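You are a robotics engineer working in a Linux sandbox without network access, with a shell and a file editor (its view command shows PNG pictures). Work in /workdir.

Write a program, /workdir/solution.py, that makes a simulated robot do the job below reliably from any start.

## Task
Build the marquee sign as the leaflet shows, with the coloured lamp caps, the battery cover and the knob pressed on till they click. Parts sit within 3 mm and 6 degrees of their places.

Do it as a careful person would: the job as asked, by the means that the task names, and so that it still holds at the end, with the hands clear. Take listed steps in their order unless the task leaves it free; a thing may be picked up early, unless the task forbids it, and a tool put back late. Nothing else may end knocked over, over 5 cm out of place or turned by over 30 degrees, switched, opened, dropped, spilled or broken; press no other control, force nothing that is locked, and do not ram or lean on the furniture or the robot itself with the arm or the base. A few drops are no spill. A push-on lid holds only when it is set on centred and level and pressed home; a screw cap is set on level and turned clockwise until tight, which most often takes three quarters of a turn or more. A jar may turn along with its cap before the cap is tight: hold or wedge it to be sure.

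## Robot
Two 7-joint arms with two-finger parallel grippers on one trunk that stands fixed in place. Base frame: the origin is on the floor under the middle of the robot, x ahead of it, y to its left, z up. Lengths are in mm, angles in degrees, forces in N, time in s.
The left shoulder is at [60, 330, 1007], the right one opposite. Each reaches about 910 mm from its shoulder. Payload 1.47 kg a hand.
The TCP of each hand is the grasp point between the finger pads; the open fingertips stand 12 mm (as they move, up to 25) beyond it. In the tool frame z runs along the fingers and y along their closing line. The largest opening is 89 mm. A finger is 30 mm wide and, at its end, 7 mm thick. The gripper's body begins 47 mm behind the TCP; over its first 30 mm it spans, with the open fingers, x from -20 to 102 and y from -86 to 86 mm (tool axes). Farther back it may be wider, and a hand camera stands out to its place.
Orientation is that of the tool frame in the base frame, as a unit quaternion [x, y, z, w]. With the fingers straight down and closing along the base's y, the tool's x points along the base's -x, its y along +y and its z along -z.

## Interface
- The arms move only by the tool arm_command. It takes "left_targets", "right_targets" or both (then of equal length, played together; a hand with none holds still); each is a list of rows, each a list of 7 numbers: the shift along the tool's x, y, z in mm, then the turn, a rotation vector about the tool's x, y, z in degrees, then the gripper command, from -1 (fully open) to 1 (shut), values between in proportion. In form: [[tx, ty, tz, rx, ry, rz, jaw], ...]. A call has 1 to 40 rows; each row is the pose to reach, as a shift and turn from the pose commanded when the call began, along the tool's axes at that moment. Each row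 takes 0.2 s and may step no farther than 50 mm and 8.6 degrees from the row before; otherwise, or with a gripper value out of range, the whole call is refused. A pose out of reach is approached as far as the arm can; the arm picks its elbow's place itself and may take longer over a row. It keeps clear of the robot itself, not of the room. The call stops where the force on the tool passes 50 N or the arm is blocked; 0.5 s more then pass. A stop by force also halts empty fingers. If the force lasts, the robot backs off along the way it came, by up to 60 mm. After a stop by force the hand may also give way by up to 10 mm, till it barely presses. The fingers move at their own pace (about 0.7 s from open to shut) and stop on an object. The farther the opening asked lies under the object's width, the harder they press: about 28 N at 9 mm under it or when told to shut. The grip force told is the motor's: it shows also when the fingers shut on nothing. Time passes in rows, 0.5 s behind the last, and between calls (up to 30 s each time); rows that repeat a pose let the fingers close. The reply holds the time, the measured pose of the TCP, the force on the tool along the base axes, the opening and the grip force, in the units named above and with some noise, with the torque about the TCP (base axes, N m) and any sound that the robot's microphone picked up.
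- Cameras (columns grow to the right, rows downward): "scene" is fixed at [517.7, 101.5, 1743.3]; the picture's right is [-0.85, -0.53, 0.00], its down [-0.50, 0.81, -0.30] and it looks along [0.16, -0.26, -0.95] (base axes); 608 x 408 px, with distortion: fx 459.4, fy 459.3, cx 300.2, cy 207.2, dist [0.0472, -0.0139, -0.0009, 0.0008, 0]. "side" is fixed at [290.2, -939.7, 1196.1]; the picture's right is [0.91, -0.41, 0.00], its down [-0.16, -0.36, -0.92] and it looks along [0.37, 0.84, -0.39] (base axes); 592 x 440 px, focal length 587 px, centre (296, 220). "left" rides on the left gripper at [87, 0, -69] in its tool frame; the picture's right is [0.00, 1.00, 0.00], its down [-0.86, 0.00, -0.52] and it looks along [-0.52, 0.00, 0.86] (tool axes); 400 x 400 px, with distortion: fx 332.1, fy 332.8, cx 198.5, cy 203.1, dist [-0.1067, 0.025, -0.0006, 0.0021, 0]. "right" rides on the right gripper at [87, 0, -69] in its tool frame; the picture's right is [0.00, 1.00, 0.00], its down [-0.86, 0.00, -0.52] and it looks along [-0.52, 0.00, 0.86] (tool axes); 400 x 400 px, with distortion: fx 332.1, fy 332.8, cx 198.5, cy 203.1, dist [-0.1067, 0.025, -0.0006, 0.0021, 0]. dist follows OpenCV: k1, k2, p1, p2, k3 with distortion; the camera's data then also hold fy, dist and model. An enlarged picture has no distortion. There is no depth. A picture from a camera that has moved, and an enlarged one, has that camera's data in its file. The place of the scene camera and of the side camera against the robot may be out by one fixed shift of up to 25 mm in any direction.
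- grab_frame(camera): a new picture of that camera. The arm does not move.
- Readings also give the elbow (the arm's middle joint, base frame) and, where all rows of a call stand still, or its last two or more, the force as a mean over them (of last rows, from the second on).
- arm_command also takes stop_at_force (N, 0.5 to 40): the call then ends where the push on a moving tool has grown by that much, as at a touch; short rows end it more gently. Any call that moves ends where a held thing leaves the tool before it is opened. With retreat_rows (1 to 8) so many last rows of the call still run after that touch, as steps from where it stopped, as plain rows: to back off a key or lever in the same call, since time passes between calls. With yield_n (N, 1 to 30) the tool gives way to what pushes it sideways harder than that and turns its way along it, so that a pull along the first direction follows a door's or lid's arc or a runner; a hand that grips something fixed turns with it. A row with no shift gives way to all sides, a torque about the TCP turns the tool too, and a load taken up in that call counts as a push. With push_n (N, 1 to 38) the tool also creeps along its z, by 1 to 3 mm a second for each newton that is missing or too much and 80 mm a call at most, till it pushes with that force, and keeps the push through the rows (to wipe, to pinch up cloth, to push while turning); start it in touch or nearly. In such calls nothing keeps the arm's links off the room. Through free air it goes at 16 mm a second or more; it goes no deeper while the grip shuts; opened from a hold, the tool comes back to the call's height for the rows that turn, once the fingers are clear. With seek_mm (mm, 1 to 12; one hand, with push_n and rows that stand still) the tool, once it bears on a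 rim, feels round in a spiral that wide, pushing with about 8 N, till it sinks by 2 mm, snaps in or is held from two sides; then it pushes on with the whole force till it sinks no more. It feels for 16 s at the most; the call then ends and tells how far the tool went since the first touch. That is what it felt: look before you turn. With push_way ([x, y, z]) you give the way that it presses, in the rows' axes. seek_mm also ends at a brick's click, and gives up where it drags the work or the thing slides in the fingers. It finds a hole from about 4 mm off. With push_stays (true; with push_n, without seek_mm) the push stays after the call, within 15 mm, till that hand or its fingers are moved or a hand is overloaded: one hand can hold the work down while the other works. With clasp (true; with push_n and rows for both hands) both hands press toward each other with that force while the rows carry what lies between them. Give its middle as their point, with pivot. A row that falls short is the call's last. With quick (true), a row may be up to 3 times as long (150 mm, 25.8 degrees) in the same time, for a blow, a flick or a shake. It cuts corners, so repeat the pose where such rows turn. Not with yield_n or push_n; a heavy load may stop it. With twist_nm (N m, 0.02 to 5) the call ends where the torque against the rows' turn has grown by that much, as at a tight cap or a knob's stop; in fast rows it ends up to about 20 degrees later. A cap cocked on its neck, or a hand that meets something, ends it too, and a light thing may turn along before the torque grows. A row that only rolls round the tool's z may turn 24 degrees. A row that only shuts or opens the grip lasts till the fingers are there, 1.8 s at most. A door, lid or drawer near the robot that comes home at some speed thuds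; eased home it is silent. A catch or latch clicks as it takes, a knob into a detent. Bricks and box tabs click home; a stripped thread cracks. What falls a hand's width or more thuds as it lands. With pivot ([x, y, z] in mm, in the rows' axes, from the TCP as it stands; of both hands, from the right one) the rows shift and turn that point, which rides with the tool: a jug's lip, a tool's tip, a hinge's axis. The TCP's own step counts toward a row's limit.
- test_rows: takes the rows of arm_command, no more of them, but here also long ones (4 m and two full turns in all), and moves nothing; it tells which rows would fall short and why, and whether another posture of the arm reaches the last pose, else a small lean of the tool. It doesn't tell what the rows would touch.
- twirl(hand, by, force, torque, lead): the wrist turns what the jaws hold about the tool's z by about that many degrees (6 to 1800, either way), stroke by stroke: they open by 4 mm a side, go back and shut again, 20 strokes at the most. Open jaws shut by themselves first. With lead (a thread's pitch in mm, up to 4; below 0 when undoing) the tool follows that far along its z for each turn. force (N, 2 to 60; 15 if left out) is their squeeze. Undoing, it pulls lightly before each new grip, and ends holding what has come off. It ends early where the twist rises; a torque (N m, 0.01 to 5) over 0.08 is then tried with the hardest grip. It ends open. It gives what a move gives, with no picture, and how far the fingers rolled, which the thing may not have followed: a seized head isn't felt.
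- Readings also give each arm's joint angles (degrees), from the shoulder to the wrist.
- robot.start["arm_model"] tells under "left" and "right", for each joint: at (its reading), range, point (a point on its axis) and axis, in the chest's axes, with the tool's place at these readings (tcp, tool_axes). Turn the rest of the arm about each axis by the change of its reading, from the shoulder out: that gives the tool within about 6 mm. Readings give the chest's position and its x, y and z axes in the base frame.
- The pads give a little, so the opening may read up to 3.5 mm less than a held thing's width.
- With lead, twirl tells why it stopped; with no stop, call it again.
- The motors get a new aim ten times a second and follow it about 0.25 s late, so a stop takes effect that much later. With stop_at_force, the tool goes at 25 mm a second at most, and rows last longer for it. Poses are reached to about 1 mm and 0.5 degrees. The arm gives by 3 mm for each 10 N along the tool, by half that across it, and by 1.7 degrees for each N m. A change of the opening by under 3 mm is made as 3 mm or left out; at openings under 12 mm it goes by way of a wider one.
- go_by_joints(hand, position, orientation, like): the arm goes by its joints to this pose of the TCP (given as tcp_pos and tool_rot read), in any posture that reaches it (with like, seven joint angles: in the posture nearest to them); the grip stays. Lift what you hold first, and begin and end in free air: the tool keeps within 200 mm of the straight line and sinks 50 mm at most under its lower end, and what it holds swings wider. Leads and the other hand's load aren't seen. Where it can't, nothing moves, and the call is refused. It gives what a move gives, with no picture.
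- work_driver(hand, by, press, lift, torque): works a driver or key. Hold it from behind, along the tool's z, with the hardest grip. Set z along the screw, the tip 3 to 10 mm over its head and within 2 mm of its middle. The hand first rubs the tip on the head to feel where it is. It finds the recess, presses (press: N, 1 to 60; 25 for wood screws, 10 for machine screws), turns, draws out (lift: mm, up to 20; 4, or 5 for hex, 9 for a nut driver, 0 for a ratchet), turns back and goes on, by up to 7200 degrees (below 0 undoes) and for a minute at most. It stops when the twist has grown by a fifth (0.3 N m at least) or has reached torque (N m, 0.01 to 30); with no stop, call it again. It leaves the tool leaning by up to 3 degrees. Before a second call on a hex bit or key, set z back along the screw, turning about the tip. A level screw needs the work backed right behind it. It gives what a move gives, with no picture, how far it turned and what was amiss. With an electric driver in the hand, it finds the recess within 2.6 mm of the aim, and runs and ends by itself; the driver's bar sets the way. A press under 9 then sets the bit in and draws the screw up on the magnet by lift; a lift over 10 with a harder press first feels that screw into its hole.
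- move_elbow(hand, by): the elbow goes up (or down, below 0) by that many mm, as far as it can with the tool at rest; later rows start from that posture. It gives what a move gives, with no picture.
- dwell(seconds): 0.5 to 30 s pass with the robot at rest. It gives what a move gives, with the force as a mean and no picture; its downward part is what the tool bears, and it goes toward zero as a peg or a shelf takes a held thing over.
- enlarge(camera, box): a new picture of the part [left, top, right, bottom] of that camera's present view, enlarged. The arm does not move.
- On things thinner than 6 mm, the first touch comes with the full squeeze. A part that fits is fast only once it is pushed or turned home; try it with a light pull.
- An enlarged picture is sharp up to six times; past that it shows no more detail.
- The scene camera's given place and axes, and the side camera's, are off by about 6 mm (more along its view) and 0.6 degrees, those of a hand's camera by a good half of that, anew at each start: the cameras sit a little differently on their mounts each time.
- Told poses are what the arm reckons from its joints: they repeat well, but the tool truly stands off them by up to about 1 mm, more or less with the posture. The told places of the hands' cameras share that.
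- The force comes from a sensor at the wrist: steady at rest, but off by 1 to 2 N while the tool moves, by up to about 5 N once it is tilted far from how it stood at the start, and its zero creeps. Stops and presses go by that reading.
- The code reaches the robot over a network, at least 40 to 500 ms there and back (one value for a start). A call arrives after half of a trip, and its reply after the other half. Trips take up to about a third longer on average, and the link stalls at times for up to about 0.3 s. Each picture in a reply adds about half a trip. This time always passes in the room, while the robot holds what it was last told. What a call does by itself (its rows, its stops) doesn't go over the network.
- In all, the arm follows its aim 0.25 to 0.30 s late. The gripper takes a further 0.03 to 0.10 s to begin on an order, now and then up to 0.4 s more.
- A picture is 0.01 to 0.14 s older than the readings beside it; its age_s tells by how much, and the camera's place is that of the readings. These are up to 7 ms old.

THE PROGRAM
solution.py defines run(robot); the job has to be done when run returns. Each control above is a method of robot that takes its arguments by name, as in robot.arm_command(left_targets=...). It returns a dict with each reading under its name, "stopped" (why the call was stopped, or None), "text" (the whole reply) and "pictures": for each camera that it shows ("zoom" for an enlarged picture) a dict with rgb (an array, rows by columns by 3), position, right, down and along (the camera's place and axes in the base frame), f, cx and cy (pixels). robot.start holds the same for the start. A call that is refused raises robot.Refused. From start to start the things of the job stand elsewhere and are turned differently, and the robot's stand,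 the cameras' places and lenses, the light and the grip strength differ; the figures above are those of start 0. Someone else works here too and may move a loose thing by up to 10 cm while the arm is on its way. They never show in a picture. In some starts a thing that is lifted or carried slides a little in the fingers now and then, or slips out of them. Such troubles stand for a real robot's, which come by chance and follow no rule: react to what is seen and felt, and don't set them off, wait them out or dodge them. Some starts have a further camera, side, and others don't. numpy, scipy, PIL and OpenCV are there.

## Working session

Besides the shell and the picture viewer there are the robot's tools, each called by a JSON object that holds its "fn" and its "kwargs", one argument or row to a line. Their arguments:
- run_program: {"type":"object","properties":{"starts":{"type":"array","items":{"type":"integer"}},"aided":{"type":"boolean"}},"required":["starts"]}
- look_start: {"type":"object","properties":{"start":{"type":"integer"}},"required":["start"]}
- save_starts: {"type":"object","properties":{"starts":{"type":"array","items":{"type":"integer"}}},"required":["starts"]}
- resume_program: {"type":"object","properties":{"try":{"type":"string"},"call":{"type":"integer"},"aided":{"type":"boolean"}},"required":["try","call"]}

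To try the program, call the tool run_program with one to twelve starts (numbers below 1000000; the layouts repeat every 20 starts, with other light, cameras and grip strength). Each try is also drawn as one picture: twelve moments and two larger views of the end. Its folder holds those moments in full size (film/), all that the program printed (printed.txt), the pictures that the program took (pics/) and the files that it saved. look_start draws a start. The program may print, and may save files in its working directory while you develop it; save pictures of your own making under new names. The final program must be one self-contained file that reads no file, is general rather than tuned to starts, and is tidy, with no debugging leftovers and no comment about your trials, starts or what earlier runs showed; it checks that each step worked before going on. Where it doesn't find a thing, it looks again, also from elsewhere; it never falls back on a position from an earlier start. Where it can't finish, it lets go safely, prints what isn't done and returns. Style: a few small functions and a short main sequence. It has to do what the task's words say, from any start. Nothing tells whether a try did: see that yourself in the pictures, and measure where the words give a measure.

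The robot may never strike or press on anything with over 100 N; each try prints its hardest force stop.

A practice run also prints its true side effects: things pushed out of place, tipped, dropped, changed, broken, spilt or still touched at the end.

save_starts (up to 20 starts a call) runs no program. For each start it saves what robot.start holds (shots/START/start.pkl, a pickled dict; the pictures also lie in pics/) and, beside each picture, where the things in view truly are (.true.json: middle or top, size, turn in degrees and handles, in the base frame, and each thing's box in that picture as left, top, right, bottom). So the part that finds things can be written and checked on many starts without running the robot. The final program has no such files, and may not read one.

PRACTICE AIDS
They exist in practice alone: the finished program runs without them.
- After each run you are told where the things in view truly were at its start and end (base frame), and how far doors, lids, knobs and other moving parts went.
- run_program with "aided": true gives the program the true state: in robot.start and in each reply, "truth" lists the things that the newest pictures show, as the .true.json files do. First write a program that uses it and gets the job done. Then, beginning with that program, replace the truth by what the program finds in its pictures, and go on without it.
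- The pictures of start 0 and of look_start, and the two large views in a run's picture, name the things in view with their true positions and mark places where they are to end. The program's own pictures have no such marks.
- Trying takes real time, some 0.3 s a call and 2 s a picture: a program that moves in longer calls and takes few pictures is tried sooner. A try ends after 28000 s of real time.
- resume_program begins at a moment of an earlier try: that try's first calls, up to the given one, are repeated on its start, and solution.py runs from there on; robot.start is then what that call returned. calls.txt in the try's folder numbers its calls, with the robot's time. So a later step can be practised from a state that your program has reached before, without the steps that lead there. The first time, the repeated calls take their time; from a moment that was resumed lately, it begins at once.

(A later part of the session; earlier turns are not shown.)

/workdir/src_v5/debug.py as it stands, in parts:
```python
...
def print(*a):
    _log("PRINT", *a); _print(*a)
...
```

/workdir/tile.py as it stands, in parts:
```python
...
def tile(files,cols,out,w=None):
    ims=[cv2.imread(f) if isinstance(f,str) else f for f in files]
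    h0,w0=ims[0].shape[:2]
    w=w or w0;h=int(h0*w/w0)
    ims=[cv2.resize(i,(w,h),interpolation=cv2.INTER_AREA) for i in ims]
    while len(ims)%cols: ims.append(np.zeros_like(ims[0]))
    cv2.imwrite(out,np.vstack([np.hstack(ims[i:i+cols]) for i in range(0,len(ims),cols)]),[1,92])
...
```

{"fn": "run_program", "kwargs": {
  "starts": [2003,2108,2209,2310,2412,2515,2605,2711,2817,2918,3019,3104]
}}

```text
start 2003: the program ran to its end; ended at 916 s after 644 calls; force stops 0; side effects: none; picture: runs/025_start2003/film.png
truly, at the start (base frame, mm): walnut back board middle [763.0, -180.0, 766.0], turned -90.0 degrees; letter b middle [795.0, 119.0, 752.0], turned -90.0 degrees; letter a middle [627.0, 120.0, 752.0], turned -90.0 degrees; letter r middle [795.0, -484.0, 752.0], turned -90.0 degrees; battery pack middle [660.0, -445.0, 753.0], turned -90.0 degrees; yellow lamp cap middle [571.0, 0.0, 756.0], turned -90.0 degrees; yellow lamp cap middle [571.0, -300.0, 756.0], turned -90.0 degrees; yellow lamp cap middle [627.0, -210.0, 756.0], turned -90.0 degrees; yellow lamp cap middle [571.0, -120.0, 756.0], turned -90.0 degrees; yellow lamp cap middle [627.0, -30.0, 756.0], turned -90.0 degrees; green lamp cap middle [627.0, -330.0, 756.0], turned -90.0 degrees; green lamp cap middle [571.0, -240.0, 756.0], turned -90.0 degrees; green lamp cap middle [627.0, -150.0, 756.0], turned -90.0 degrees; green lamp cap middle [571.0, -60.0, 756.0], turned -90.0 degrees; blue lamp cap middle [571.0, -360.0, 756.0], turned -90.0 degrees; blue lamp cap middle [627.0, -270.0, 756.0], turned -90.0 degrees
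truly, at the end (base frame, mm): walnut back board middle [763.0, -180.0, 766.0], turned -90.0 degrees; letter b middle [764.0, -27.0, 772.0], turned -90.0 degrees; letter a middle [764.0, -131.0, 772.0], turned -90.0 degrees; letter r middle [764.0, -240.0, 772.0], turned -90.0 degrees; battery pack middle [795.0, -342.0, 773.0], turned -90.0 degrees; yellow lamp cap middle [763.0, 6.0, 793.0], turned -87.0 degrees; yellow lamp cap middle [735.0, -60.0, 793.0], turned -66.0 degrees; yellow lamp cap middle [791.0, -56.0, 793.0], turned -76.0 degrees; yellow lamp cap middle [710.0, 6.0, 793.0], turned -79.0 degrees; yellow lamp cap middle [816.0, 6.0, 793.0], turned -80.0 degrees; green lamp cap middle [710.0, -167.0, 793.0], turned -64.0 degrees; green lamp cap middle [710.0, -96.0, 793.0], turned -69.0 degrees; green lamp cap middle [813.0, -131.0, 793.0], turned -100.0 degrees; green lamp cap middle [739.0, -131.0, 793.0], turned -103.0 degrees; blue lamp cap middle [791.0, -268.0, 793.0], turned -87.0 degrees; blue lamp cap middle [816.0, -204.0, 793.0], turned -90.0 degrees
The sign is built.

start 2108: the program ran to its end; ended at 999 s after 636 calls; force stops 0; side effects: none; picture: runs/025_start2108/film.png
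truly, at the start (base frame, mm): walnut back board middle [763.0, -180.0, 766.0], turned -90.0 degrees; letter b middle [795.0, 119.0, 752.0], turned -90.0 degrees; letter a middle [627.0, 120.0, 752.0], turned -90.0 degrees; letter r middle [795.0, -484.0, 752.0], turned -90.0 degrees; battery pack middle [660.0, -445.0, 753.0], turned -90.0 degrees; yellow lamp cap middle [571.0, 0.0, 756.0], turned -90.0 degrees; yellow lamp cap middle [571.0, -300.0, 756.0], turned -90.0 degrees; yellow lamp cap middle [627.0, -210.0, 756.0], turned -90.0 degrees; yellow lamp cap middle [571.0, -120.0, 756.0], turned -90.0 degrees; yellow lamp cap middle [627.0, -30.0, 756.0], turned -90.0 degrees; green lamp cap middle [627.0, -330.0, 756.0], turned -90.0 degrees; green lamp cap middle [571.0, -240.0, 756.0], turned -90.0 degrees; green lamp cap middle [627.0, -150.0, 756.0], turned -90.0 degrees; green lamp cap middle [571.0, -60.0, 756.0], turned -90.0 degrees; blue lamp cap middle [571.0, -360.0, 756.0], turned -90.0 degrees; blue lamp cap middle [627.0, -270.0, 756.0], turned -90.0 degrees
truly, at the end (base frame, mm): walnut back board middle [763.0, -180.0, 766.0], turned -90.0 degrees; letter b middle [764.0, -28.0, 772.0], turned -90.0 degrees; letter a middle [764.0, -132.0, 772.0], turned -90.0 degrees; letter r middle [762.0, -240.0, 772.0], turned -90.0 degrees; battery pack middle [795.0, -343.0, 773.0], turned -90.0 degrees; yellow lamp cap middle [763.0, 6.0, 793.0], turned -83.0 degrees; yellow lamp cap middle [735.0, -60.0, 793.0], turned -75.0 degrees; yellow lamp cap middle [791.0, -56.0, 793.0], turned -77.0 degrees; yellow lamp cap middle [710.0, 6.0, 793.0], turned -80.0 degrees; yellow lamp cap middle [816.0, 6.0, 793.0], turned -84.0 degrees; green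 lamp cap middle [710.0, -167.0, 793.0], turned -64.0 degrees; green lamp cap middle [710.0, -96.0, 793.0], turned -66.0 degrees; green lamp cap middle [813.0, -131.0, 793.0], turned -91.0 degrees; green lamp cap middle [739.0, -131.0, 793.0], turned -84.0 degrees; blue lamp cap middle [710.0, -267.0, 793.0], turned -82.0 degrees; blue lamp cap middle [816.0, -204.0, 793.0], turned -94.0 degrees
The sign is built.

start 2209: the program ran to its end; ended at 985 s after 573 calls; force stops 0; side effects: none; picture: runs/025_start2209/film.png
truly, at the start (base frame, mm): walnut back board middle [763.0, -180.0, 766.0], turned -90.0 degrees; letter b middle [795.0, 119.0, 752.0], turned -90.0 degrees; letter a middle [627.0, 120.0, 752.0], turned -90.0 degrees; letter r middle [795.0, -484.0, 752.0], turned -90.0 degrees; battery pack middle [660.0, -445.0, 753.0], turned -90.0 degrees; yellow lamp cap middle [571.0, 0.0, 756.0], turned -90.0 degrees; yellow lamp cap middle [571.0, -300.0, 756.0], turned -90.0 degrees; yellow lamp cap middle [627.0, -210.0, 756.0], turned -90.0 degrees; yellow lamp cap middle [571.0, -120.0, 756.0], turned -90.0 degrees; yellow lamp cap middle [627.0, -30.0, 756.0], turned -90.0 degrees; green lamp cap middle [627.0, -330.0, 756.0], turned -90.0 degrees; green lamp cap middle [571.0, -240.0, 756.0], turned -90.0 degrees; green lamp cap middle [627.0, -150.0, 756.0], turned -90.0 degrees; green lamp cap middle [571.0, -60.0, 756.0], turned -90.0 degrees; blue lamp cap middle [571.0, -360.0, 756.0], turned -90.0 degrees; blue lamp cap middle [627.0, -270.0, 756.0], turned -90.0 degrees
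truly, at the end (base frame, mm): walnut back board middle [763.0, -180.0, 766.0], turned -90.0 degrees; letter b middle [763.0, -27.0, 772.0], turned -90.0 degrees; letter a middle [763.0, -131.0, 772.0], turned -90.0 degrees; letter r middle [764.0, -241.0, 772.0], turned -90.0 degrees; battery pack middle [795.0, -342.0, 773.0], turned -90.0 degrees; yellow lamp cap middle [763.0, 6.0, 793.0], turned -89.0 degrees; yellow lamp cap middle [735.0, -60.0, 793.0], turned -74.0 degrees; yellow lamp cap middle [791.0, -56.0, 793.0], turned -75.0 degrees; yellow lamp cap middle [710.0, 6.0, 793.0], turned -78.0 degrees; yellow lamp cap middle [816.0, 6.0, 793.0], turned -82.0 degrees; green lamp cap middle [710.0, -167.0, 793.0], turned -65.0 degrees; green lamp cap middle [710.0, -96.0, 793.0], turned -68.0 degrees; green lamp cap middle [813.0, -131.0, 793.0], turned -95.0 degrees; green lamp cap middle [739.0, -131.0, 793.0], turned -104.0 degrees; blue lamp cap middle [710.0, -267.0, 793.0], turned -82.0 degrees; blue lamp cap middle [816.0, -204.0, 793.0], turned -92.0 degrees
The sign is built.

start 2310: the program ran to its end; ended at 917 s after 601 calls; force stops 0; side effects: none; picture: runs/025_start2310/film.png
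truly, at the start (base frame, mm): walnut back board middle [763.0, -180.0, 766.0], turned -90.0 degrees; letter b middle [795.0, 119.0, 752.0], turned -90.0 degrees; letter a middle [627.0, 120.0, 752.0], turned -90.0 degrees; letter r middle [795.0, -484.0, 752.0], turned -90.0 degrees; battery pack middle [660.0, -445.0, 753.0], turned -90.0 degrees; yellow lamp cap middle [571.0, 0.0, 756.0], turned -90.0 degrees; yellow lamp cap middle [571.0, -300.0, 756.0], turned -90.0 degrees; yellow lamp cap middle [627.0, -210.0, 756.0], turned -90.0 degrees; yellow lamp cap middle [571.0, -120.0, 756.0], turned -90.0 degrees; yellow lamp cap middle [627.0, -30.0, 756.0], turned -90.0 degrees; green lamp cap middle [627.0, -330.0, 756.0], turned -90.0 degrees; green lamp cap middle [571.0, -240.0, 756.0], turned -90.0 degrees; green lamp cap middle [627.0, -150.0, 756.0], turned -90.0 degrees; green lamp cap middle [571.0, -60.0, 756.0], turned -90.0 degrees; blue lamp cap middle [571.0, -360.0, 756.0], turned -90.0 degrees; blue lamp cap middle [627.0, -270.0, 756.0], turned -90.0 degrees
truly, at the end (base frame, mm): walnut back board middle [763.0, -180.0, 766.0], turned -90.0 degrees; letter b middle [763.0, -27.0, 772.0], turned -90.0 degrees; letter a middle [764.0, -130.0, 772.0], turned -90.0 degrees; letter r middle [763.0, -240.0, 772.0], turned -90.0 degrees; battery pack middle [795.0, -341.0, 773.0], turned -90.0 degrees; yellow lamp cap middle [763.0, 6.0, 793.0], turned -85.0 degrees; yellow lamp cap middle [735.0, -59.0, 793.0], turned -70.0 degrees; yellow lamp cap middle [791.0, -55.0, 793.0], turned -74.0 degrees; yellow lamp cap middle [710.0, 6.0, 793.0], turned -81.0 degrees; yellow lamp cap middle [816.0, 6.0, 793.0], turned -83.0 degrees; green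 lamp cap middle [710.0, -166.0, 793.0], turned -63.0 degrees; green lamp cap middle [710.0, -96.0, 793.0], turned -64.0 degrees; green lamp cap middle [813.0, -131.0, 793.0], turned -99.0 degrees; green lamp cap middle [739.0, -131.0, 793.0], turned -105.0 degrees; blue lamp cap middle [710.0, -267.0, 793.0], turned -88.0 degrees; blue lamp cap middle [816.0, -204.0, 793.0], turned -90.0 degrees
The sign is built.

start 2412: the program ran to its end; ended at 874 s after 596 calls; force stops 0; side effects: none; picture: runs/025_start2412/film.png
truly, at the start (base frame, mm): walnut back board middle [763.0, -180.0, 766.0], turned -90.0 degrees; letter b middle [795.0, 119.0, 752.0], turned -90.0 degrees; letter a middle [627.0, 120.0, 752.0], turned -90.0 degrees; letter r middle [795.0, -484.0, 752.0], turned -90.0 degrees; battery pack middle [660.0, -445.0, 753.0], turned -90.0 degrees; yellow lamp cap middle [571.0, 0.0, 756.0], turned -90.0 degrees; yellow lamp cap middle [571.0, -300.0, 756.0], turned -90.0 degrees; yellow lamp cap middle [627.0, -210.0, 756.0], turned -90.0 degrees; yellow lamp cap middle [571.0, -120.0, 756.0], turned -90.0 degrees; yellow lamp cap middle [627.0, -30.0, 756.0], turned -90.0 degrees; green lamp cap middle [627.0, -330.0, 756.0], turned -90.0 degrees; green lamp cap middle [571.0, -240.0, 756.0], turned -90.0 degrees; green lamp cap middle [627.0, -150.0, 756.0], turned -90.0 degrees; green lamp cap middle [571.0, -60.0, 756.0], turned -90.0 degrees; blue lamp cap middle [571.0, -360.0, 756.0], turned -90.0 degrees; blue lamp cap middle [627.0, -270.0, 756.0], turned -90.0 degrees
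truly, at the end (base frame, mm): walnut back board middle [763.0, -181.0, 766.0], turned -90.0 degrees; letter b middle [764.0, -29.0, 772.0], turned -90.0 degrees; letter a middle [764.0, -132.0, 772.0], turned -90.0 degrees; letter r middle [763.0, -241.0, 772.0], turned -90.0 degrees; battery pack middle [795.0, -343.0, 773.0], turned -90.0 degrees; yellow lamp cap middle [763.0, 5.0, 793.0], turned -86.0 degrees; yellow lamp cap middle [735.0, -60.0, 793.0], turned -74.0 degrees; yellow lamp cap middle [791.0, -56.0, 793.0], turned -78.0 degrees; yellow lamp cap middle [710.0, 5.0, 793.0], turned -75.0 degrees; yellow lamp cap middle [816.0, 5.0, 793.0], turned -85.0 degrees; green lamp cap middle [710.0, -167.0, 793.0], turned -59.0 degrees; green lamp cap middle [710.0, -96.0, 793.0], turned -69.0 degrees; green lamp cap middle [813.0, -132.0, 793.0], turned -93.0 degrees; green lamp cap middle [739.0, -132.0, 793.0], turned -105.0 degrees; blue lamp cap middle [710.0, -268.0, 793.0], turned -83.0 degrees; blue lamp cap middle [816.0, -205.0, 793.0], turned -95.0 degrees
The sign is built.

start 2515: the program ran to its end; ended at 837 s after 583 calls; force stops 0; side effects: none; picture: runs/025_start2515/film.png
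truly, at the start (base frame, mm): walnut back board middle [763.0, -180.0, 766.0], turned -90.0 degrees; letter b middle [795.0, 119.0, 752.0], turned -90.0 degrees; letter a middle [627.0, 120.0, 752.0], turned -90.0 degrees; letter r middle [795.0, -484.0, 752.0], turned -90.0 degrees; battery pack middle [660.0, -445.0, 753.0], turned -90.0 degrees; yellow lamp cap middle [571.0, 0.0, 756.0], turned -90.0 degrees; yellow lamp cap middle [571.0, -300.0, 756.0], turned -90.0 degrees; yellow lamp cap middle [627.0, -210.0, 756.0], turned -90.0 degrees; yellow lamp cap middle [571.0, -120.0, 756.0], turned -90.0 degrees; yellow lamp cap middle [627.0, -30.0, 756.0], turned -90.0 degrees; green lamp cap middle [627.0, -330.0, 756.0], turned -90.0 degrees; green lamp cap middle [571.0, -240.0, 756.0], turned -90.0 degrees; green lamp cap middle [627.0, -150.0, 756.0], turned -90.0 degrees; green lamp cap middle [571.0, -60.0, 756.0], turned -90.0 degrees; blue lamp cap middle [571.0, -360.0, 756.0], turned -90.0 degrees; blue lamp cap middle [627.0, -270.0, 756.0], turned -90.0 degrees
truly, at the end (base frame, mm): walnut back board middle [763.0, -180.0, 766.0], turned -90.0 degrees; letter b middle [764.0, -28.0, 772.0], turned -90.0 degrees; letter a middle [763.0, -131.0, 772.0], turned -90.0 degrees; letter r middle [764.0, -240.0, 772.0], turned -90.0 degrees; battery pack middle [795.0, -342.0, 773.0], turned -90.0 degrees; yellow lamp cap middle [763.0, 6.0, 793.0], turned -83.0 degrees; yellow lamp cap middle [735.0, -60.0, 793.0], turned -64.0 degrees; yellow lamp cap middle [791.0, -56.0, 793.0], turned -70.0 degrees; yellow lamp cap middle [710.0, 6.0, 793.0], turned -80.0 degrees; yellow lamp cap middle [816.0, 6.0, 793.0], turned -83.0 degrees; green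 lamp cap middle [710.0, -166.0, 793.0], turned -60.0 degrees; green lamp cap middle [710.0, -96.0, 793.0], turned -63.0 degrees; green lamp cap middle [813.0, -131.0, 793.0], turned -98.0 degrees; green lamp cap middle [739.0, -131.0, 793.0], turned -106.0 degrees; blue lamp cap middle [710.0, -267.0, 793.0], turned -85.0 degrees; blue lamp cap middle [816.0, -204.0, 793.0], turned -94.0 degrees
The sign is built.

start 2605: the program ran to its end; ended at 800 s after 569 calls; force stops 0; side effects: none; picture: runs/025_start2605/film.png
truly, at the start (base frame, mm): walnut back board middle [763.0, -180.0, 766.0], turned -90.0 degrees; letter b middle [795.0, 119.0, 752.0], turned -90.0 degrees; letter a middle [627.0, 120.0, 752.0], turned -90.0 degrees; letter r middle [795.0, -484.0, 752.0], turned -90.0 degrees; battery pack middle [660.0, -445.0, 753.0], turned -90.0 degrees; yellow lamp cap middle [571.0, 0.0, 756.0], turned -90.0 degrees; yellow lamp cap middle [571.0, -300.0, 756.0], turned -90.0 degrees; yellow lamp cap middle [627.0, -210.0, 756.0], turned -90.0 degrees; yellow lamp cap middle [571.0, -120.0, 756.0], turned -90.0 degrees; yellow lamp cap middle [627.0, -30.0, 756.0], turned -90.0 degrees; green lamp cap middle [627.0, -330.0, 756.0], turned -90.0 degrees; green lamp cap middle [571.0, -240.0, 756.0], turned -90.0 degrees; green lamp cap middle [627.0, -150.0, 756.0], turned -90.0 degrees; green lamp cap middle [571.0, -60.0, 756.0], turned -90.0 degrees; blue lamp cap middle [571.0, -360.0, 756.0], turned -90.0 degrees; blue lamp cap middle [627.0, -270.0, 756.0], turned -90.0 degrees
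truly, at the end (base frame, mm): walnut back board middle [763.0, -180.0, 766.0], turned -90.0 degrees; letter b middle [764.0, -28.0, 772.0], turned -90.0 degrees; letter a middle [764.0, -132.0, 772.0], turned -90.0 degrees; letter r middle [764.0, -240.0, 772.0], turned -90.0 degrees; battery pack middle [796.0, -343.0, 773.0], turned -90.0 degrees; yellow lamp cap middle [763.0, 6.0, 793.0], turned -85.0 degrees; yellow lamp cap middle [735.0, -60.0, 793.0], turned -64.0 degrees; yellow lamp cap middle [791.0, -56.0, 793.0], turned -80.0 degrees; yellow lamp cap middle [710.0, 6.0, 793.0], turned -82.0 degrees; yellow lamp cap middle [816.0, 6.0, 793.0], turned -84.0 degrees; green lamp cap middle [710.0, -167.0, 793.0], turned -60.0 degrees; green lamp cap middle [710.0, -96.0, 793.0], turned -64.0 degrees; green lamp cap middle [813.0, -131.0, 793.0], turned -99.0 degrees; green lamp cap middle [739.0, -131.0, 793.0], turned -107.0 degrees; blue lamp cap middle [710.0, -268.0, 793.0], turned -98.0 degrees; blue lamp cap middle [816.0, -204.0, 793.0], turned -95.0 degrees
The sign is built.

start 2711: the program ran to its end; ended at 838 s after 583 calls; force stops 0; side effects: none; picture: runs/025_start2711/film.png
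truly, at the start (base frame, mm): walnut back board middle [763.0, -180.0, 766.0], turned -90.0 degrees; letter b middle [795.0, 119.0, 752.0], turned -90.0 degrees; letter a middle [627.0, 120.0, 752.0], turned -90.0 degrees; letter r middle [795.0, -484.0, 752.0], turned -90.0 degrees; battery pack middle [660.0, -445.0, 753.0], turned -90.0 degrees; yellow lamp cap middle [571.0, 0.0, 756.0], turned -90.0 degrees; yellow lamp cap middle [571.0, -300.0, 756.0], turned -90.0 degrees; yellow lamp cap middle [627.0, -210.0, 756.0], turned -90.0 degrees; yellow lamp cap middle [571.0, -120.0, 756.0], turned -90.0 degrees; yellow lamp cap middle [627.0, -30.0, 756.0], turned -90.0 degrees; green lamp cap middle [627.0, -330.0, 756.0], turned -90.0 degrees; green lamp cap middle [571.0, -240.0, 756.0], turned -90.0 degrees; green lamp cap middle [627.0, -150.0, 756.0], turned -90.0 degrees; green lamp cap middle [571.0, -60.0, 756.0], turned -90.0 degrees; blue lamp cap middle [571.0, -360.0, 756.0], turned -90.0 degrees; blue lamp cap middle [627.0, -270.0, 756.0], turned -90.0 degrees
truly, at the end (base frame, mm): walnut back board middle [763.0, -181.0, 766.0], turned -90.0 degrees; letter b middle [764.0, -28.0, 772.0], turned -90.0 degrees; letter a middle [764.0, -132.0, 772.0], turned -90.0 degrees; letter r middle [764.0, -240.0, 772.0], turned -90.0 degrees; battery pack middle [795.0, -343.0, 773.0], turned -90.0 degrees; yellow lamp cap middle [763.0, 5.0, 793.0], turned -81.0 degrees; yellow lamp cap middle [735.0, -60.0, 793.0], turned -71.0 degrees; yellow lamp cap middle [791.0, -56.0, 793.0], turned -76.0 degrees; yellow lamp cap middle [710.0, 6.0, 793.0], turned -73.0 degrees; yellow lamp cap middle [816.0, 5.0, 793.0], turned -82.0 degrees; green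 lamp cap middle [710.0, -167.0, 793.0], turned -66.0 degrees; green lamp cap middle [710.0, -96.0, 793.0], turned -63.0 degrees; green lamp cap middle [813.0, -132.0, 793.0], turned -94.0 degrees; green lamp cap middle [739.0, -132.0, 793.0], turned -107.0 degrees; blue lamp cap middle [710.0, -268.0, 793.0], turned -86.0 degrees; blue lamp cap middle [816.0, -205.0, 793.0], turned -89.0 degrees
The sign is built.

start 2817: the program ran to its end; ended at 946 s after 600 calls; force stops 0; side effects: none; picture: runs/025_start2817/film.png
truly, at the start (base frame, mm): walnut back board middle [763.0, -180.0, 766.0], turned -90.0 degrees; letter b middle [795.0, 119.0, 752.0], turned -90.0 degrees; letter a middle [627.0, 120.0, 752.0], turned -90.0 degrees; letter r middle [795.0, -484.0, 752.0], turned -90.0 degrees; battery pack middle [660.0, -445.0, 753.0], turned -90.0 degrees; yellow lamp cap middle [571.0, 0.0, 756.0], turned -90.0 degrees; yellow lamp cap middle [571.0, -300.0, 756.0], turned -90.0 degrees; yellow lamp cap middle [627.0, -210.0, 756.0], turned -90.0 degrees; yellow lamp cap middle [571.0, -120.0, 756.0], turned -90.0 degrees; yellow lamp cap middle [627.0, -30.0, 756.0], turned -90.0 degrees; green lamp cap middle [627.0, -330.0, 756.0], turned -90.0 degrees; green lamp cap middle [571.0, -240.0, 756.0], turned -90.0 degrees; green lamp cap middle [627.0, -150.0, 756.0], turned -90.0 degrees; green lamp cap middle [571.0, -60.0, 756.0], turned -90.0 degrees; blue lamp cap middle [571.0, -360.0, 756.0], turned -90.0 degrees; blue lamp cap middle [627.0, -270.0, 756.0], turned -90.0 degrees
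truly, at the end (base frame, mm): walnut back board middle [763.0, -180.0, 766.0], turned -90.0 degrees; letter b middle [764.0, -27.0, 772.0], turned -90.0 degrees; letter a middle [764.0, -131.0, 772.0], turned -90.0 degrees; letter r middle [764.0, -240.0, 772.0], turned -90.0 degrees; battery pack middle [795.0, -342.0, 773.0], turned -90.0 degrees; yellow lamp cap middle [763.0, 6.0, 793.0], turned -87.0 degrees; yellow lamp cap middle [735.0, -60.0, 793.0], turned -68.0 degrees; yellow lamp cap middle [791.0, -56.0, 793.0], turned -78.0 degrees; yellow lamp cap middle [710.0, 6.0, 793.0], turned -76.0 degrees; yellow lamp cap middle [816.0, 6.0, 793.0], turned -86.0 degrees; green lamp cap middle [710.0, -167.0, 793.0], turned -66.0 degrees; green lamp cap middle [710.0, -96.0, 793.0], turned -65.0 degrees; green lamp cap middle [813.0, -131.0, 793.0], turned -93.0 degrees; green lamp cap middle [739.0, -131.0, 793.0], turned -104.0 degrees; blue lamp cap middle [710.0, -267.0, 793.0], turned -87.0 degrees; blue lamp cap middle [816.0, -204.0, 793.0], turned -87.0 degrees
The sign is built.

start 2918: the program ran to its end; ended at 801 s after 565 calls; force stops 0; side effects: none; picture: runs/025_start2918/film.png
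truly, at the start (base frame, mm): walnut back board middle [763.0, -180.0, 766.0], turned -90.0 degrees; letter b middle [795.0, 119.0, 752.0], turned -90.0 degrees; letter a middle [627.0, 120.0, 752.0], turned -90.0 degrees; letter r middle [795.0, -484.0, 752.0], turned -90.0 degrees; battery pack middle [660.0, -445.0, 753.0], turned -90.0 degrees; yellow lamp cap middle [571.0, 0.0, 756.0], turned -90.0 degrees; yellow lamp cap middle [571.0, -300.0, 756.0], turned -90.0 degrees; yellow lamp cap middle [627.0, -210.0, 756.0], turned -90.0 degrees; yellow lamp cap middle [571.0, -120.0, 756.0], turned -90.0 degrees; yellow lamp cap middle [627.0, -30.0, 756.0], turned -90.0 degrees; green lamp cap middle [627.0, -330.0, 756.0], turned -90.0 degrees; green lamp cap middle [571.0, -240.0, 756.0], turned -90.0 degrees; green lamp cap middle [627.0, -150.0, 756.0], turned -90.0 degrees; green lamp cap middle [571.0, -60.0, 756.0], turned -90.0 degrees; blue lamp cap middle [571.0, -360.0, 756.0], turned -90.0 degrees; blue lamp cap middle [627.0, -270.0, 756.0], turned -90.0 degrees
truly, at the end (base frame, mm): walnut back board middle [763.0, -180.0, 766.0], turned -90.0 degrees; letter b middle [764.0, -28.0, 772.0], turned -90.0 degrees; letter a middle [764.0, -131.0, 772.0], turned -90.0 degrees; letter r middle [764.0, -241.0, 772.0], turned -90.0 degrees; battery pack middle [795.0, -343.0, 773.0], turned -90.0 degrees; yellow lamp cap middle [763.0, 6.0, 793.0], turned -86.0 degrees; yellow lamp cap middle [735.0, -60.0, 793.0], turned -72.0 degrees; yellow lamp cap middle [791.0, -56.0, 793.0], turned -79.0 degrees; yellow lamp cap middle [710.0, 6.0, 793.0], turned -80.0 degrees; yellow lamp cap middle [816.0, 5.0, 793.0], turned -80.0 degrees; green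 lamp cap middle [710.0, -167.0, 793.0], turned -69.0 degrees; green lamp cap middle [710.0, -96.0, 793.0], turned -63.0 degrees; green lamp cap middle [813.0, -132.0, 793.0], turned -92.0 degrees; green lamp cap middle [739.0, -131.0, 793.0], turned -102.0 degrees; blue lamp cap middle [710.0, -268.0, 793.0], turned -81.0 degrees; blue lamp cap middle [816.0, -205.0, 793.0], turned -86.0 degrees
The sign is built.

start 3019: the program ran to its end; ended at 971 s after 577 calls; force stops 0; side effects: none; picture: runs/025_start3019/film.png
truly, at the start (base frame, mm): walnut back board middle [763.0, -180.0, 766.0], turned -90.0 degrees; letter b middle [795.0, 119.0, 752.0], turned -90.0 degrees; letter a middle [627.0, 120.0, 752.0], turned -90.0 degrees; letter r middle [795.0, -484.0, 752.0], turned -90.0 degrees; battery pack middle [660.0, -445.0, 753.0], turned -90.0 degrees; yellow lamp cap middle [571.0, 0.0, 756.0], turned -90.0 degrees; yellow lamp cap middle [571.0, -300.0, 756.0], turned -90.0 degrees; yellow lamp cap middle [627.0, -210.0, 756.0], turned -90.0 degrees; yellow lamp cap middle [571.0, -120.0, 756.0], turned -90.0 degrees; yellow lamp cap middle [627.0, -30.0, 756.0], turned -90.0 degrees; green lamp cap middle [627.0, -330.0, 756.0], turned -90.0 degrees; green lamp cap middle [571.0, -240.0, 756.0], turned -90.0 degrees; green lamp cap middle [627.0, -150.0, 756.0], turned -90.0 degrees; green lamp cap middle [571.0, -60.0, 756.0], turned -90.0 degrees; blue lamp cap middle [571.0, -360.0, 756.0], turned -90.0 degrees; blue lamp cap middle [627.0, -270.0, 756.0], turned -90.0 degrees
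truly, at the end (base frame, mm): walnut back board middle [763.0, -180.0, 766.0], turned -90.0 degrees; letter b middle [763.0, -28.0, 772.0], turned -90.0 degrees; letter a middle [763.0, -131.0, 772.0], turned -90.0 degrees; letter r middle [763.0, -240.0, 772.0], turned -90.0 degrees; battery pack middle [795.0, -343.0, 773.0], turned -90.0 degrees; yellow lamp cap middle [763.0, 6.0, 793.0], turned -89.0 degrees; yellow lamp cap middle [735.0, -60.0, 793.0], turned -70.0 degrees; yellow lamp cap middle [791.0, -56.0, 793.0], turned -78.0 degrees; yellow lamp cap middle [710.0, 6.0, 793.0], turned -77.0 degrees; yellow lamp cap middle [816.0, 5.0, 793.0], turned -86.0 degrees; green lamp cap middle [710.0, -167.0, 793.0], turned -65.0 degrees; green lamp cap middle [710.0, -96.0, 793.0], turned -68.0 degrees; green lamp cap middle [813.0, -132.0, 793.0], turned -97.0 degrees; green lamp cap middle [739.0, -131.0, 793.0], turned -102.0 degrees; blue lamp cap middle [710.0, -268.0, 793.0], turned -81.0 degrees; blue lamp cap middle [816.0, -205.0, 793.0], turned -90.0 degrees
The sign is built.

start 3104: the program ran to its end; ended at 883 s after 613 calls; force stops 0; side effects: none; picture: runs/025_start3104/film.png
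truly, at the start (base frame, mm): walnut back board middle [763.0, -180.0, 766.0], turned -90.0 degrees; letter b middle [795.0, 120.0, 752.0], turned -90.0 degrees; letter a middle [627.0, 120.0, 752.0], turned -90.0 degrees; letter r middle [795.0, -483.0, 752.0], turned -90.0 degrees; battery pack middle [660.0, -445.0, 753.0], turned -90.0 degrees; yellow lamp cap middle [571.0, 0.0, 756.0], turned -90.0 degrees; yellow lamp cap middle [571.0, -300.0, 756.0], turned -90.0 degrees; yellow lamp cap middle [627.0, -210.0, 756.0], turned -90.0 degrees; yellow lamp cap middle [571.0, -120.0, 756.0], turned -90.0 degrees; yellow lamp cap middle [627.0, -30.0, 756.0], turned -90.0 degrees; green lamp cap middle [627.0, -330.0, 756.0], turned -90.0 degrees; green lamp cap middle [571.0, -240.0, 756.0], turned -90.0 degrees; green lamp cap middle [627.0, -150.0, 756.0], turned -90.0 degrees; green lamp cap middle [571.0, -60.0, 756.0], turned -90.0 degrees; blue lamp cap middle [571.0, -360.0, 756.0], turned -90.0 degrees; blue lamp cap middle [627.0, -270.0, 756.0], turned -90.0 degrees
truly, at the end (base frame, mm): walnut back board middle [764.0, -179.0, 766.0], turned -90.0 degrees; letter b middle [764.0, -26.0, 772.0], turned -90.0 degrees; letter a middle [764.0, -130.0, 772.0], turned -90.0 degrees; letter r middle [764.0, -239.0, 772.0], turned -90.0 degrees; battery pack middle [796.0, -341.0, 773.0], turned -90.0 degrees; yellow lamp cap middle [763.0, 7.0, 793.0], turned -85.0 degrees; yellow lamp cap middle [736.0, -59.0, 793.0], turned -65.0 degrees; yellow lamp cap middle [791.0, -55.0, 793.0], turned -80.0 degrees; yellow lamp cap middle [710.0, 7.0, 793.0], turned -78.0 degrees; yellow lamp cap middle [816.0, 7.0, 793.0], turned -80.0 degrees; green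 lamp cap middle [710.0, -166.0, 793.0], turned -61.0 degrees; green lamp cap middle [710.0, -95.0, 793.0], turned -58.0 degrees; green lamp cap middle [813.0, -130.0, 793.0], turned -98.0 degrees; green lamp cap middle [739.0, -130.0, 793.0], turned -101.0 degrees; blue lamp cap middle [711.0, -267.0, 793.0], turned -88.0 degrees; blue lamp cap middle [817.0, -203.0, 793.0], turned -89.0 degrees
The sign is built.
```

```bash
cd /workdir; md5sum solution.py runs/025_start2003/solution.py; ls runs/025_start2003 runs/025_start2003/film; ls runs/025_start2003/pics | wc -l; ls runs/025_start2003/pics | tail -8; cut -d' ' -f4- runs/025_*/calls.txt | cut -c1-90 | sort | uniq -c | sort -rn | head -20; for r in runs/025_*; do echo $r $(grep -c grab_frame $r/calls.txt) $(grep -c enlarge $r/calls.txt) $(grep -c go_by $r/calls.txt); done; cat tile.py
```

```text
9db47211ca4f80a23b610f00e10f0c87  solution.py
9db47211ca4f80a23b610f00e10f0c87  runs/025_start2003/solution.py
runs/025_start2003:
calls.txt
film
film.png
pics
printed.txt
solution.py

runs/025_start2003/film:
00_0s.png
01_37s.png
02_80s.png
03_105s.png
04_152s.png
05_212s.png
06_303s.png
07_424s.png
08_581s.png
09_679s.png
10_793s.png
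11_916s.png
222
668_right.json
668_right.png
675_right.json
675_right.png
695_right.json
695_right.png
697_right.json
697_right.png
   5892 arm_command
    758 grab_frame
    396 enlarge
     94 go_by_joints
runs/025_start2003 71 36 17
runs/025_start2108 78 32 7
runs/025_start2209 62 32 7
runs/025_start2310 61 32 7
runs/025_start2412 63 32 7
runs/025_start2515 63 34 7
runs/025_start2605 59 32 7
runs/025_start2711 58 32 7
runs/025_start2817 63 36 7
runs/025_start2918 58 32 7
runs/025_start3019 61 34 7
runs/025_start3104 61 32 7
import sys,cv2,numpy as np
def tile(files,cols,out,w=None):
    ims=[cv2.imread(f) if isinstance(f,str) else f for f in files]
    h0,w0=ims[0].shape[:2]
    w=w or w0;h=int(h0*w/w0)
    ims=[cv2.resize(i,(w,h),interpolation=cv2.INTER_AREA) for i in ims]
    while len(ims)%cols: ims.append(np.zeros_like(ims[0]))
    cv2.imwrite(out,np.vstack([np.hstack(ims[i:i+cols]) for i in range(0,len(ims),cols)]),[1,92])
if __name__=="__main__":
    tile(sys.argv[4:],int(sys.argv[2]),sys.argv[1],int(sys.argv[3]))
```

```bash
cd /workdir && python3 - <<'E'
import glob,cv2,tile
ims=[]
for r in sorted(glob.glob('runs/025_*')):
    f=sorted(glob.glob(r+'/pics/*.png'))[-2]
    i=cv2.imread(f); cv2.putText(i,r[-4:],(5,20),0,0.7,(0,255,255),2); ims.append(i)
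tile.tile(ims,4,'v/ends.jpg')
for st in (2003,2108,2817,2515,3019,3104):
    print(st,' '.join(f.split('/')[-1][:-4].replace('_right','R').replace('_left','L').replace('_zoom','z') for f in sorted(glob.glob(f'runs/025_start{st}/pics/*.png'))))
E
```

```text
2003 000L 000R 000_scene 000_side 005R 015R 018R 020R 022R 025R 028R 041L 054L 066L 079L 087L 089L 092L 094L 099R 101R 112L 114L 117L 119L 121L 125R 127R 131R 138R 150R 152R 158L 165L 177L 179L 183L 189L 201z 203z 207L 213L 235z 237z 240L 246L 264z 266z 270L 276L 297z 299z 302L 309L 328z 330z 332z 334z 337R 344R 359z 361z 365R 371R 389z 391z 394R 400R 419z 421z 424R 431R 450z 452z 456R 462R 479z 481z 485R 491R 511z 513z 516R 519R 521z 523z 526R 532R 549z 551z 554R 560R 576z 578z 581R 587R 607z 609z 612R 618R 629z 631z 634R 641R 661R 663z 665z 668R 675R 695R 697R
2108 000L 000R 000_scene 000_side 005R 015R 018R 020R 023R 025R 028R 039L 041L 044L 046L 049L 053R 055R 060R 067R 070R 073R 077R 084R 099R 101R 108L 116L 133L 135L 139L 142L 144L 146L 150L 158L 160L 162L 166L 173L 176L 178L 181L 188L 190L 192L 196L 202L 215z 217z 220L 228L 250z 252z 256L 262L 282z 284z 288L 295L 312z 314z 317L 324L 347z 349z 352L 359L 377z 379z 384R 390R 406z 408z 411R 419R 434z 436z 439R 447R 465z 467z 470R 476R 494z 496z 499R 505R 526z 528z 531R 537R 555z 557z 560R 566R 582z 584z 587R 593R 607z 610z 613R 619R 630z 632z 635R 642R 661z 663z 666R 673R 690R 692R
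2817 000L 000R 000_scene 000_side 005R 015R 018R 020R 022R 025R 028R 039L 041L 044L 046L 049L 053R 055R 060R 068R 086R 089R 095L 103L 117L 119L 123L 130L 142z 145z 148L 155L 174z 176z 179L 189L 207z 209z 212L 219L 239z 242z 245L 252L 270z 272z 275L 281L 296z 298z 304R 311R 328z 330z 334R 340R 356z 358z 361R 367R 384z 386z 389R 396R 410z 412z 416R 422R 439z 441z 444R 450R 467z 469z 472R 478R 494z 496z 499R 506R 522z 524z 527R 533R 559z 561z 564R 571R 589R 591z 593z 596R 604R 606z 608z 611R 622R 624z 627z 630R 636R 653R 655R
2515 000L 000R 000_scene 000_side 005R 014R 017R 019R 021R 024R 026R 037L 040L 042L 044L 047L 051R 053R 057R 064R 081R 083R 090L 097L 110L 112L 116L 122L 137z 140z 143L 150L 172z 174z 177L 184L 208z 210z 214L 217L 219z 221z 227R 233R 255z 257z 260R 267R 284z 286z 289R 295R 313z 316z 319R 325R 341z 343z 346R 353R 370z 372z 375R 381R 398z 400z 403R 409R 425z 427z 430R 437R 452z 454z 457R 465R 483z 485z 489R 495R 512z 515z 518R 524R 540R 543R 545R 547z 549z 552R 558R 570z 572z 575R 581R 596z 599z 602R 608R 633R 635R
3019 000L 000R 000_scene 000_side 005R 017R 019R 022R 024R 027R 030R 041L 043L 046L 049L 051L 055R 058R 062R 072R 090R 092R 099L 107L 125L 127L 130L 137L 150z 152z 156L 159L 161z 163z 167L 173L 192z 194z 198L 204L 225z 227z 230L 237L 259z 261z 264L 270L 289z 291z 294L 301L 319z 321z 326R 334R 350z 353z 356R 362R 381z 383z 386R 393R 408z 410z 414R 420R 441z 443z 446R 452R 469z 471z 474R 480R 497z 499z 502R 508R 524z 526z 529R 535R 551z 553z 556R 562R 574z 576z 579R 585R 602R 604z 606z 609R 615R 631R 633R
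3104 000L 000R 000_scene 000_side 005R 015R 018R 020R 022R 025R 027R 038L 040L 043L 045L 047L 051R 053R 057R 065R 079R 081R 088L 096L 119L 121L 125L 132L 147z 150z 153L 160L 179z 181z 184L 191L 209z 211z 215L 221L 244z 246z 249L 256L 272z 274z 277L 285L 301z 303z 308R 315R 333z 335z 338R 344R 364z 366z 370R 376R 392z 394z 397R 403R 421z 423z 426R 434R 455z 457z 461R 467R 484z 486z 489R 496R 513z 515z 518R 524R 541z 543z 546R 552R 574R 576R 597z 599z 602R 608R 633R 635z 637z 640R 646R 664R 666R
```

View /workdir/v/ends.jpg

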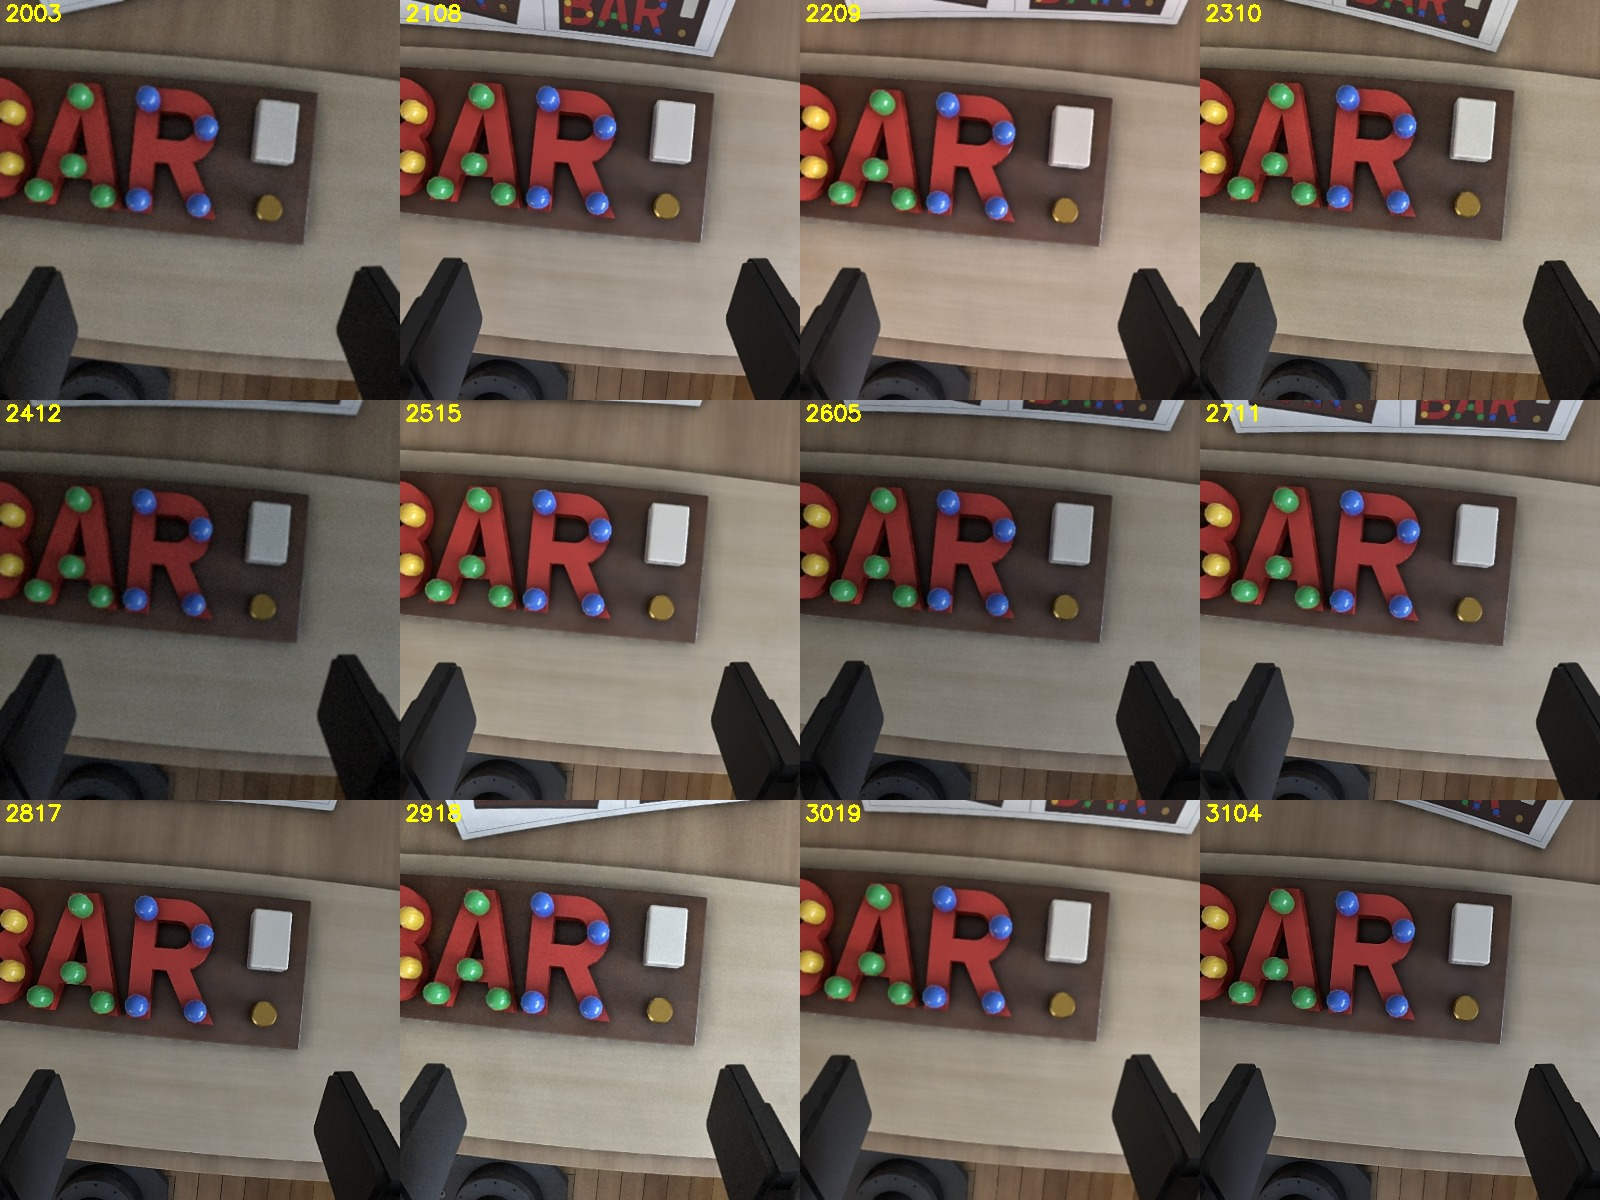

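```bash
cd /workdir && cat > pv.py <<'E'
import glob,cv2,tile,sys,json,numpy as np
ims=[]
for a in sys.argv[3:]:
    r,lo,hi=a.split(':')
    for f in sorted(glob.glob(f'runs/{r}/pics/*.png')):
        n=f.split('/')[-1][:-4]
        if int(lo)<=int(n[:3])<=int(hi):
            i=cv2.resize(cv2.imread(f),(260,260),interpolation=cv2.INTER_AREA); cv2.putText(i,r[-4:]+' '+n[:5],(3,14),0,0.5,(0,255,255),1); ims.append(i)
tile.tile(ims,int(sys.argv[2]),sys.argv[1])
E
python3 pv.py v/a.jpg 6 025_start2003:5:138; python3 pv.py v/b.jpg 6 025_start2108:53:84 025_start2108:133:202; sed -n 28,115p runs/025_start2003/calls.txt | awk '{printf "%s:%s:%s ",$1,$2,substr($4,1,4)}'
```

```text
28:53.0:go_b 29:54.6:arm_ 30:57.0:go_b 31:61.3:arm_ 32:61.4:grab 33:64.1:arm_ 34:65.7:arm_ 35:67.0:arm_ 36:68.0:arm_ 37:71.6:arm_ 38:72.4:go_b 39:73.9:arm_ 40:76.3:go_b 41:80.5:arm_ 42:80.5:grab 43:83.7:arm_ 44:86.2:arm_ 45:87.5:arm_ 46:91.1:arm_ 47:91.9:go_b 48:93.5:arm_ 49:95.7:go_b 50:99.9:arm_ 51:99.9:grab 52:102.5:arm_ 53:104.1:arm_ 54:105.4:arm_ 55:106.4:arm_ 56:109.8:arm_ 57:110.7:go_b 58:112.3:arm_ 59:114.7:go_b 60:119.0:arm_ 61:119.0:grab 62:121.7:arm_ 63:123.3:arm_ 64:124.8:arm_ 65:128.4:arm_ 66:129.8:arm_ 67:131.6:arm_ 68:131.7:grab 69:133.7:arm_ 70:133.8:grab 71:136.0:arm_ 72:136.1:grab 73:138.1:arm_ 74:138.4:grab 75:139.6:arm_ 76:142.1:go_b 77:143.8:arm_ 78:143.9:grab 79:148.3:arm_ 80:148.4:grab 81:151.9:go_b 82:156.3:arm_ 83:157.8:arm_ 84:159.2:arm_ 85:160.2:arm_ 86:162.8:arm_ 87:164.2:arm_ 88:165.9:arm_ 89:166.0:grab 90:168.0:arm_ 91:168.1:grab 92:170.2:arm_ 93:170.2:grab 94:173.1:arm_ 95:173.1:grab 96:175.5:arm_ 97:175.6:grab 98:180.4:go_b 99:183.1:arm_ 100:183.2:grab 101:184.9:arm_ 102:185.0:grab 103:190.6:arm_ 104:193.4:arm_ 105:193.5:grab 106:194.5:arm_ 107:196.3:arm_ 108:197.4:arm_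 109:199.0:arm_ 110:201.1:arm_ 111:201.2:grab 112:202.8:arm_ 113:203.8:arm_ 114:208.0:arm_ 115:209.2:arm_ 
```

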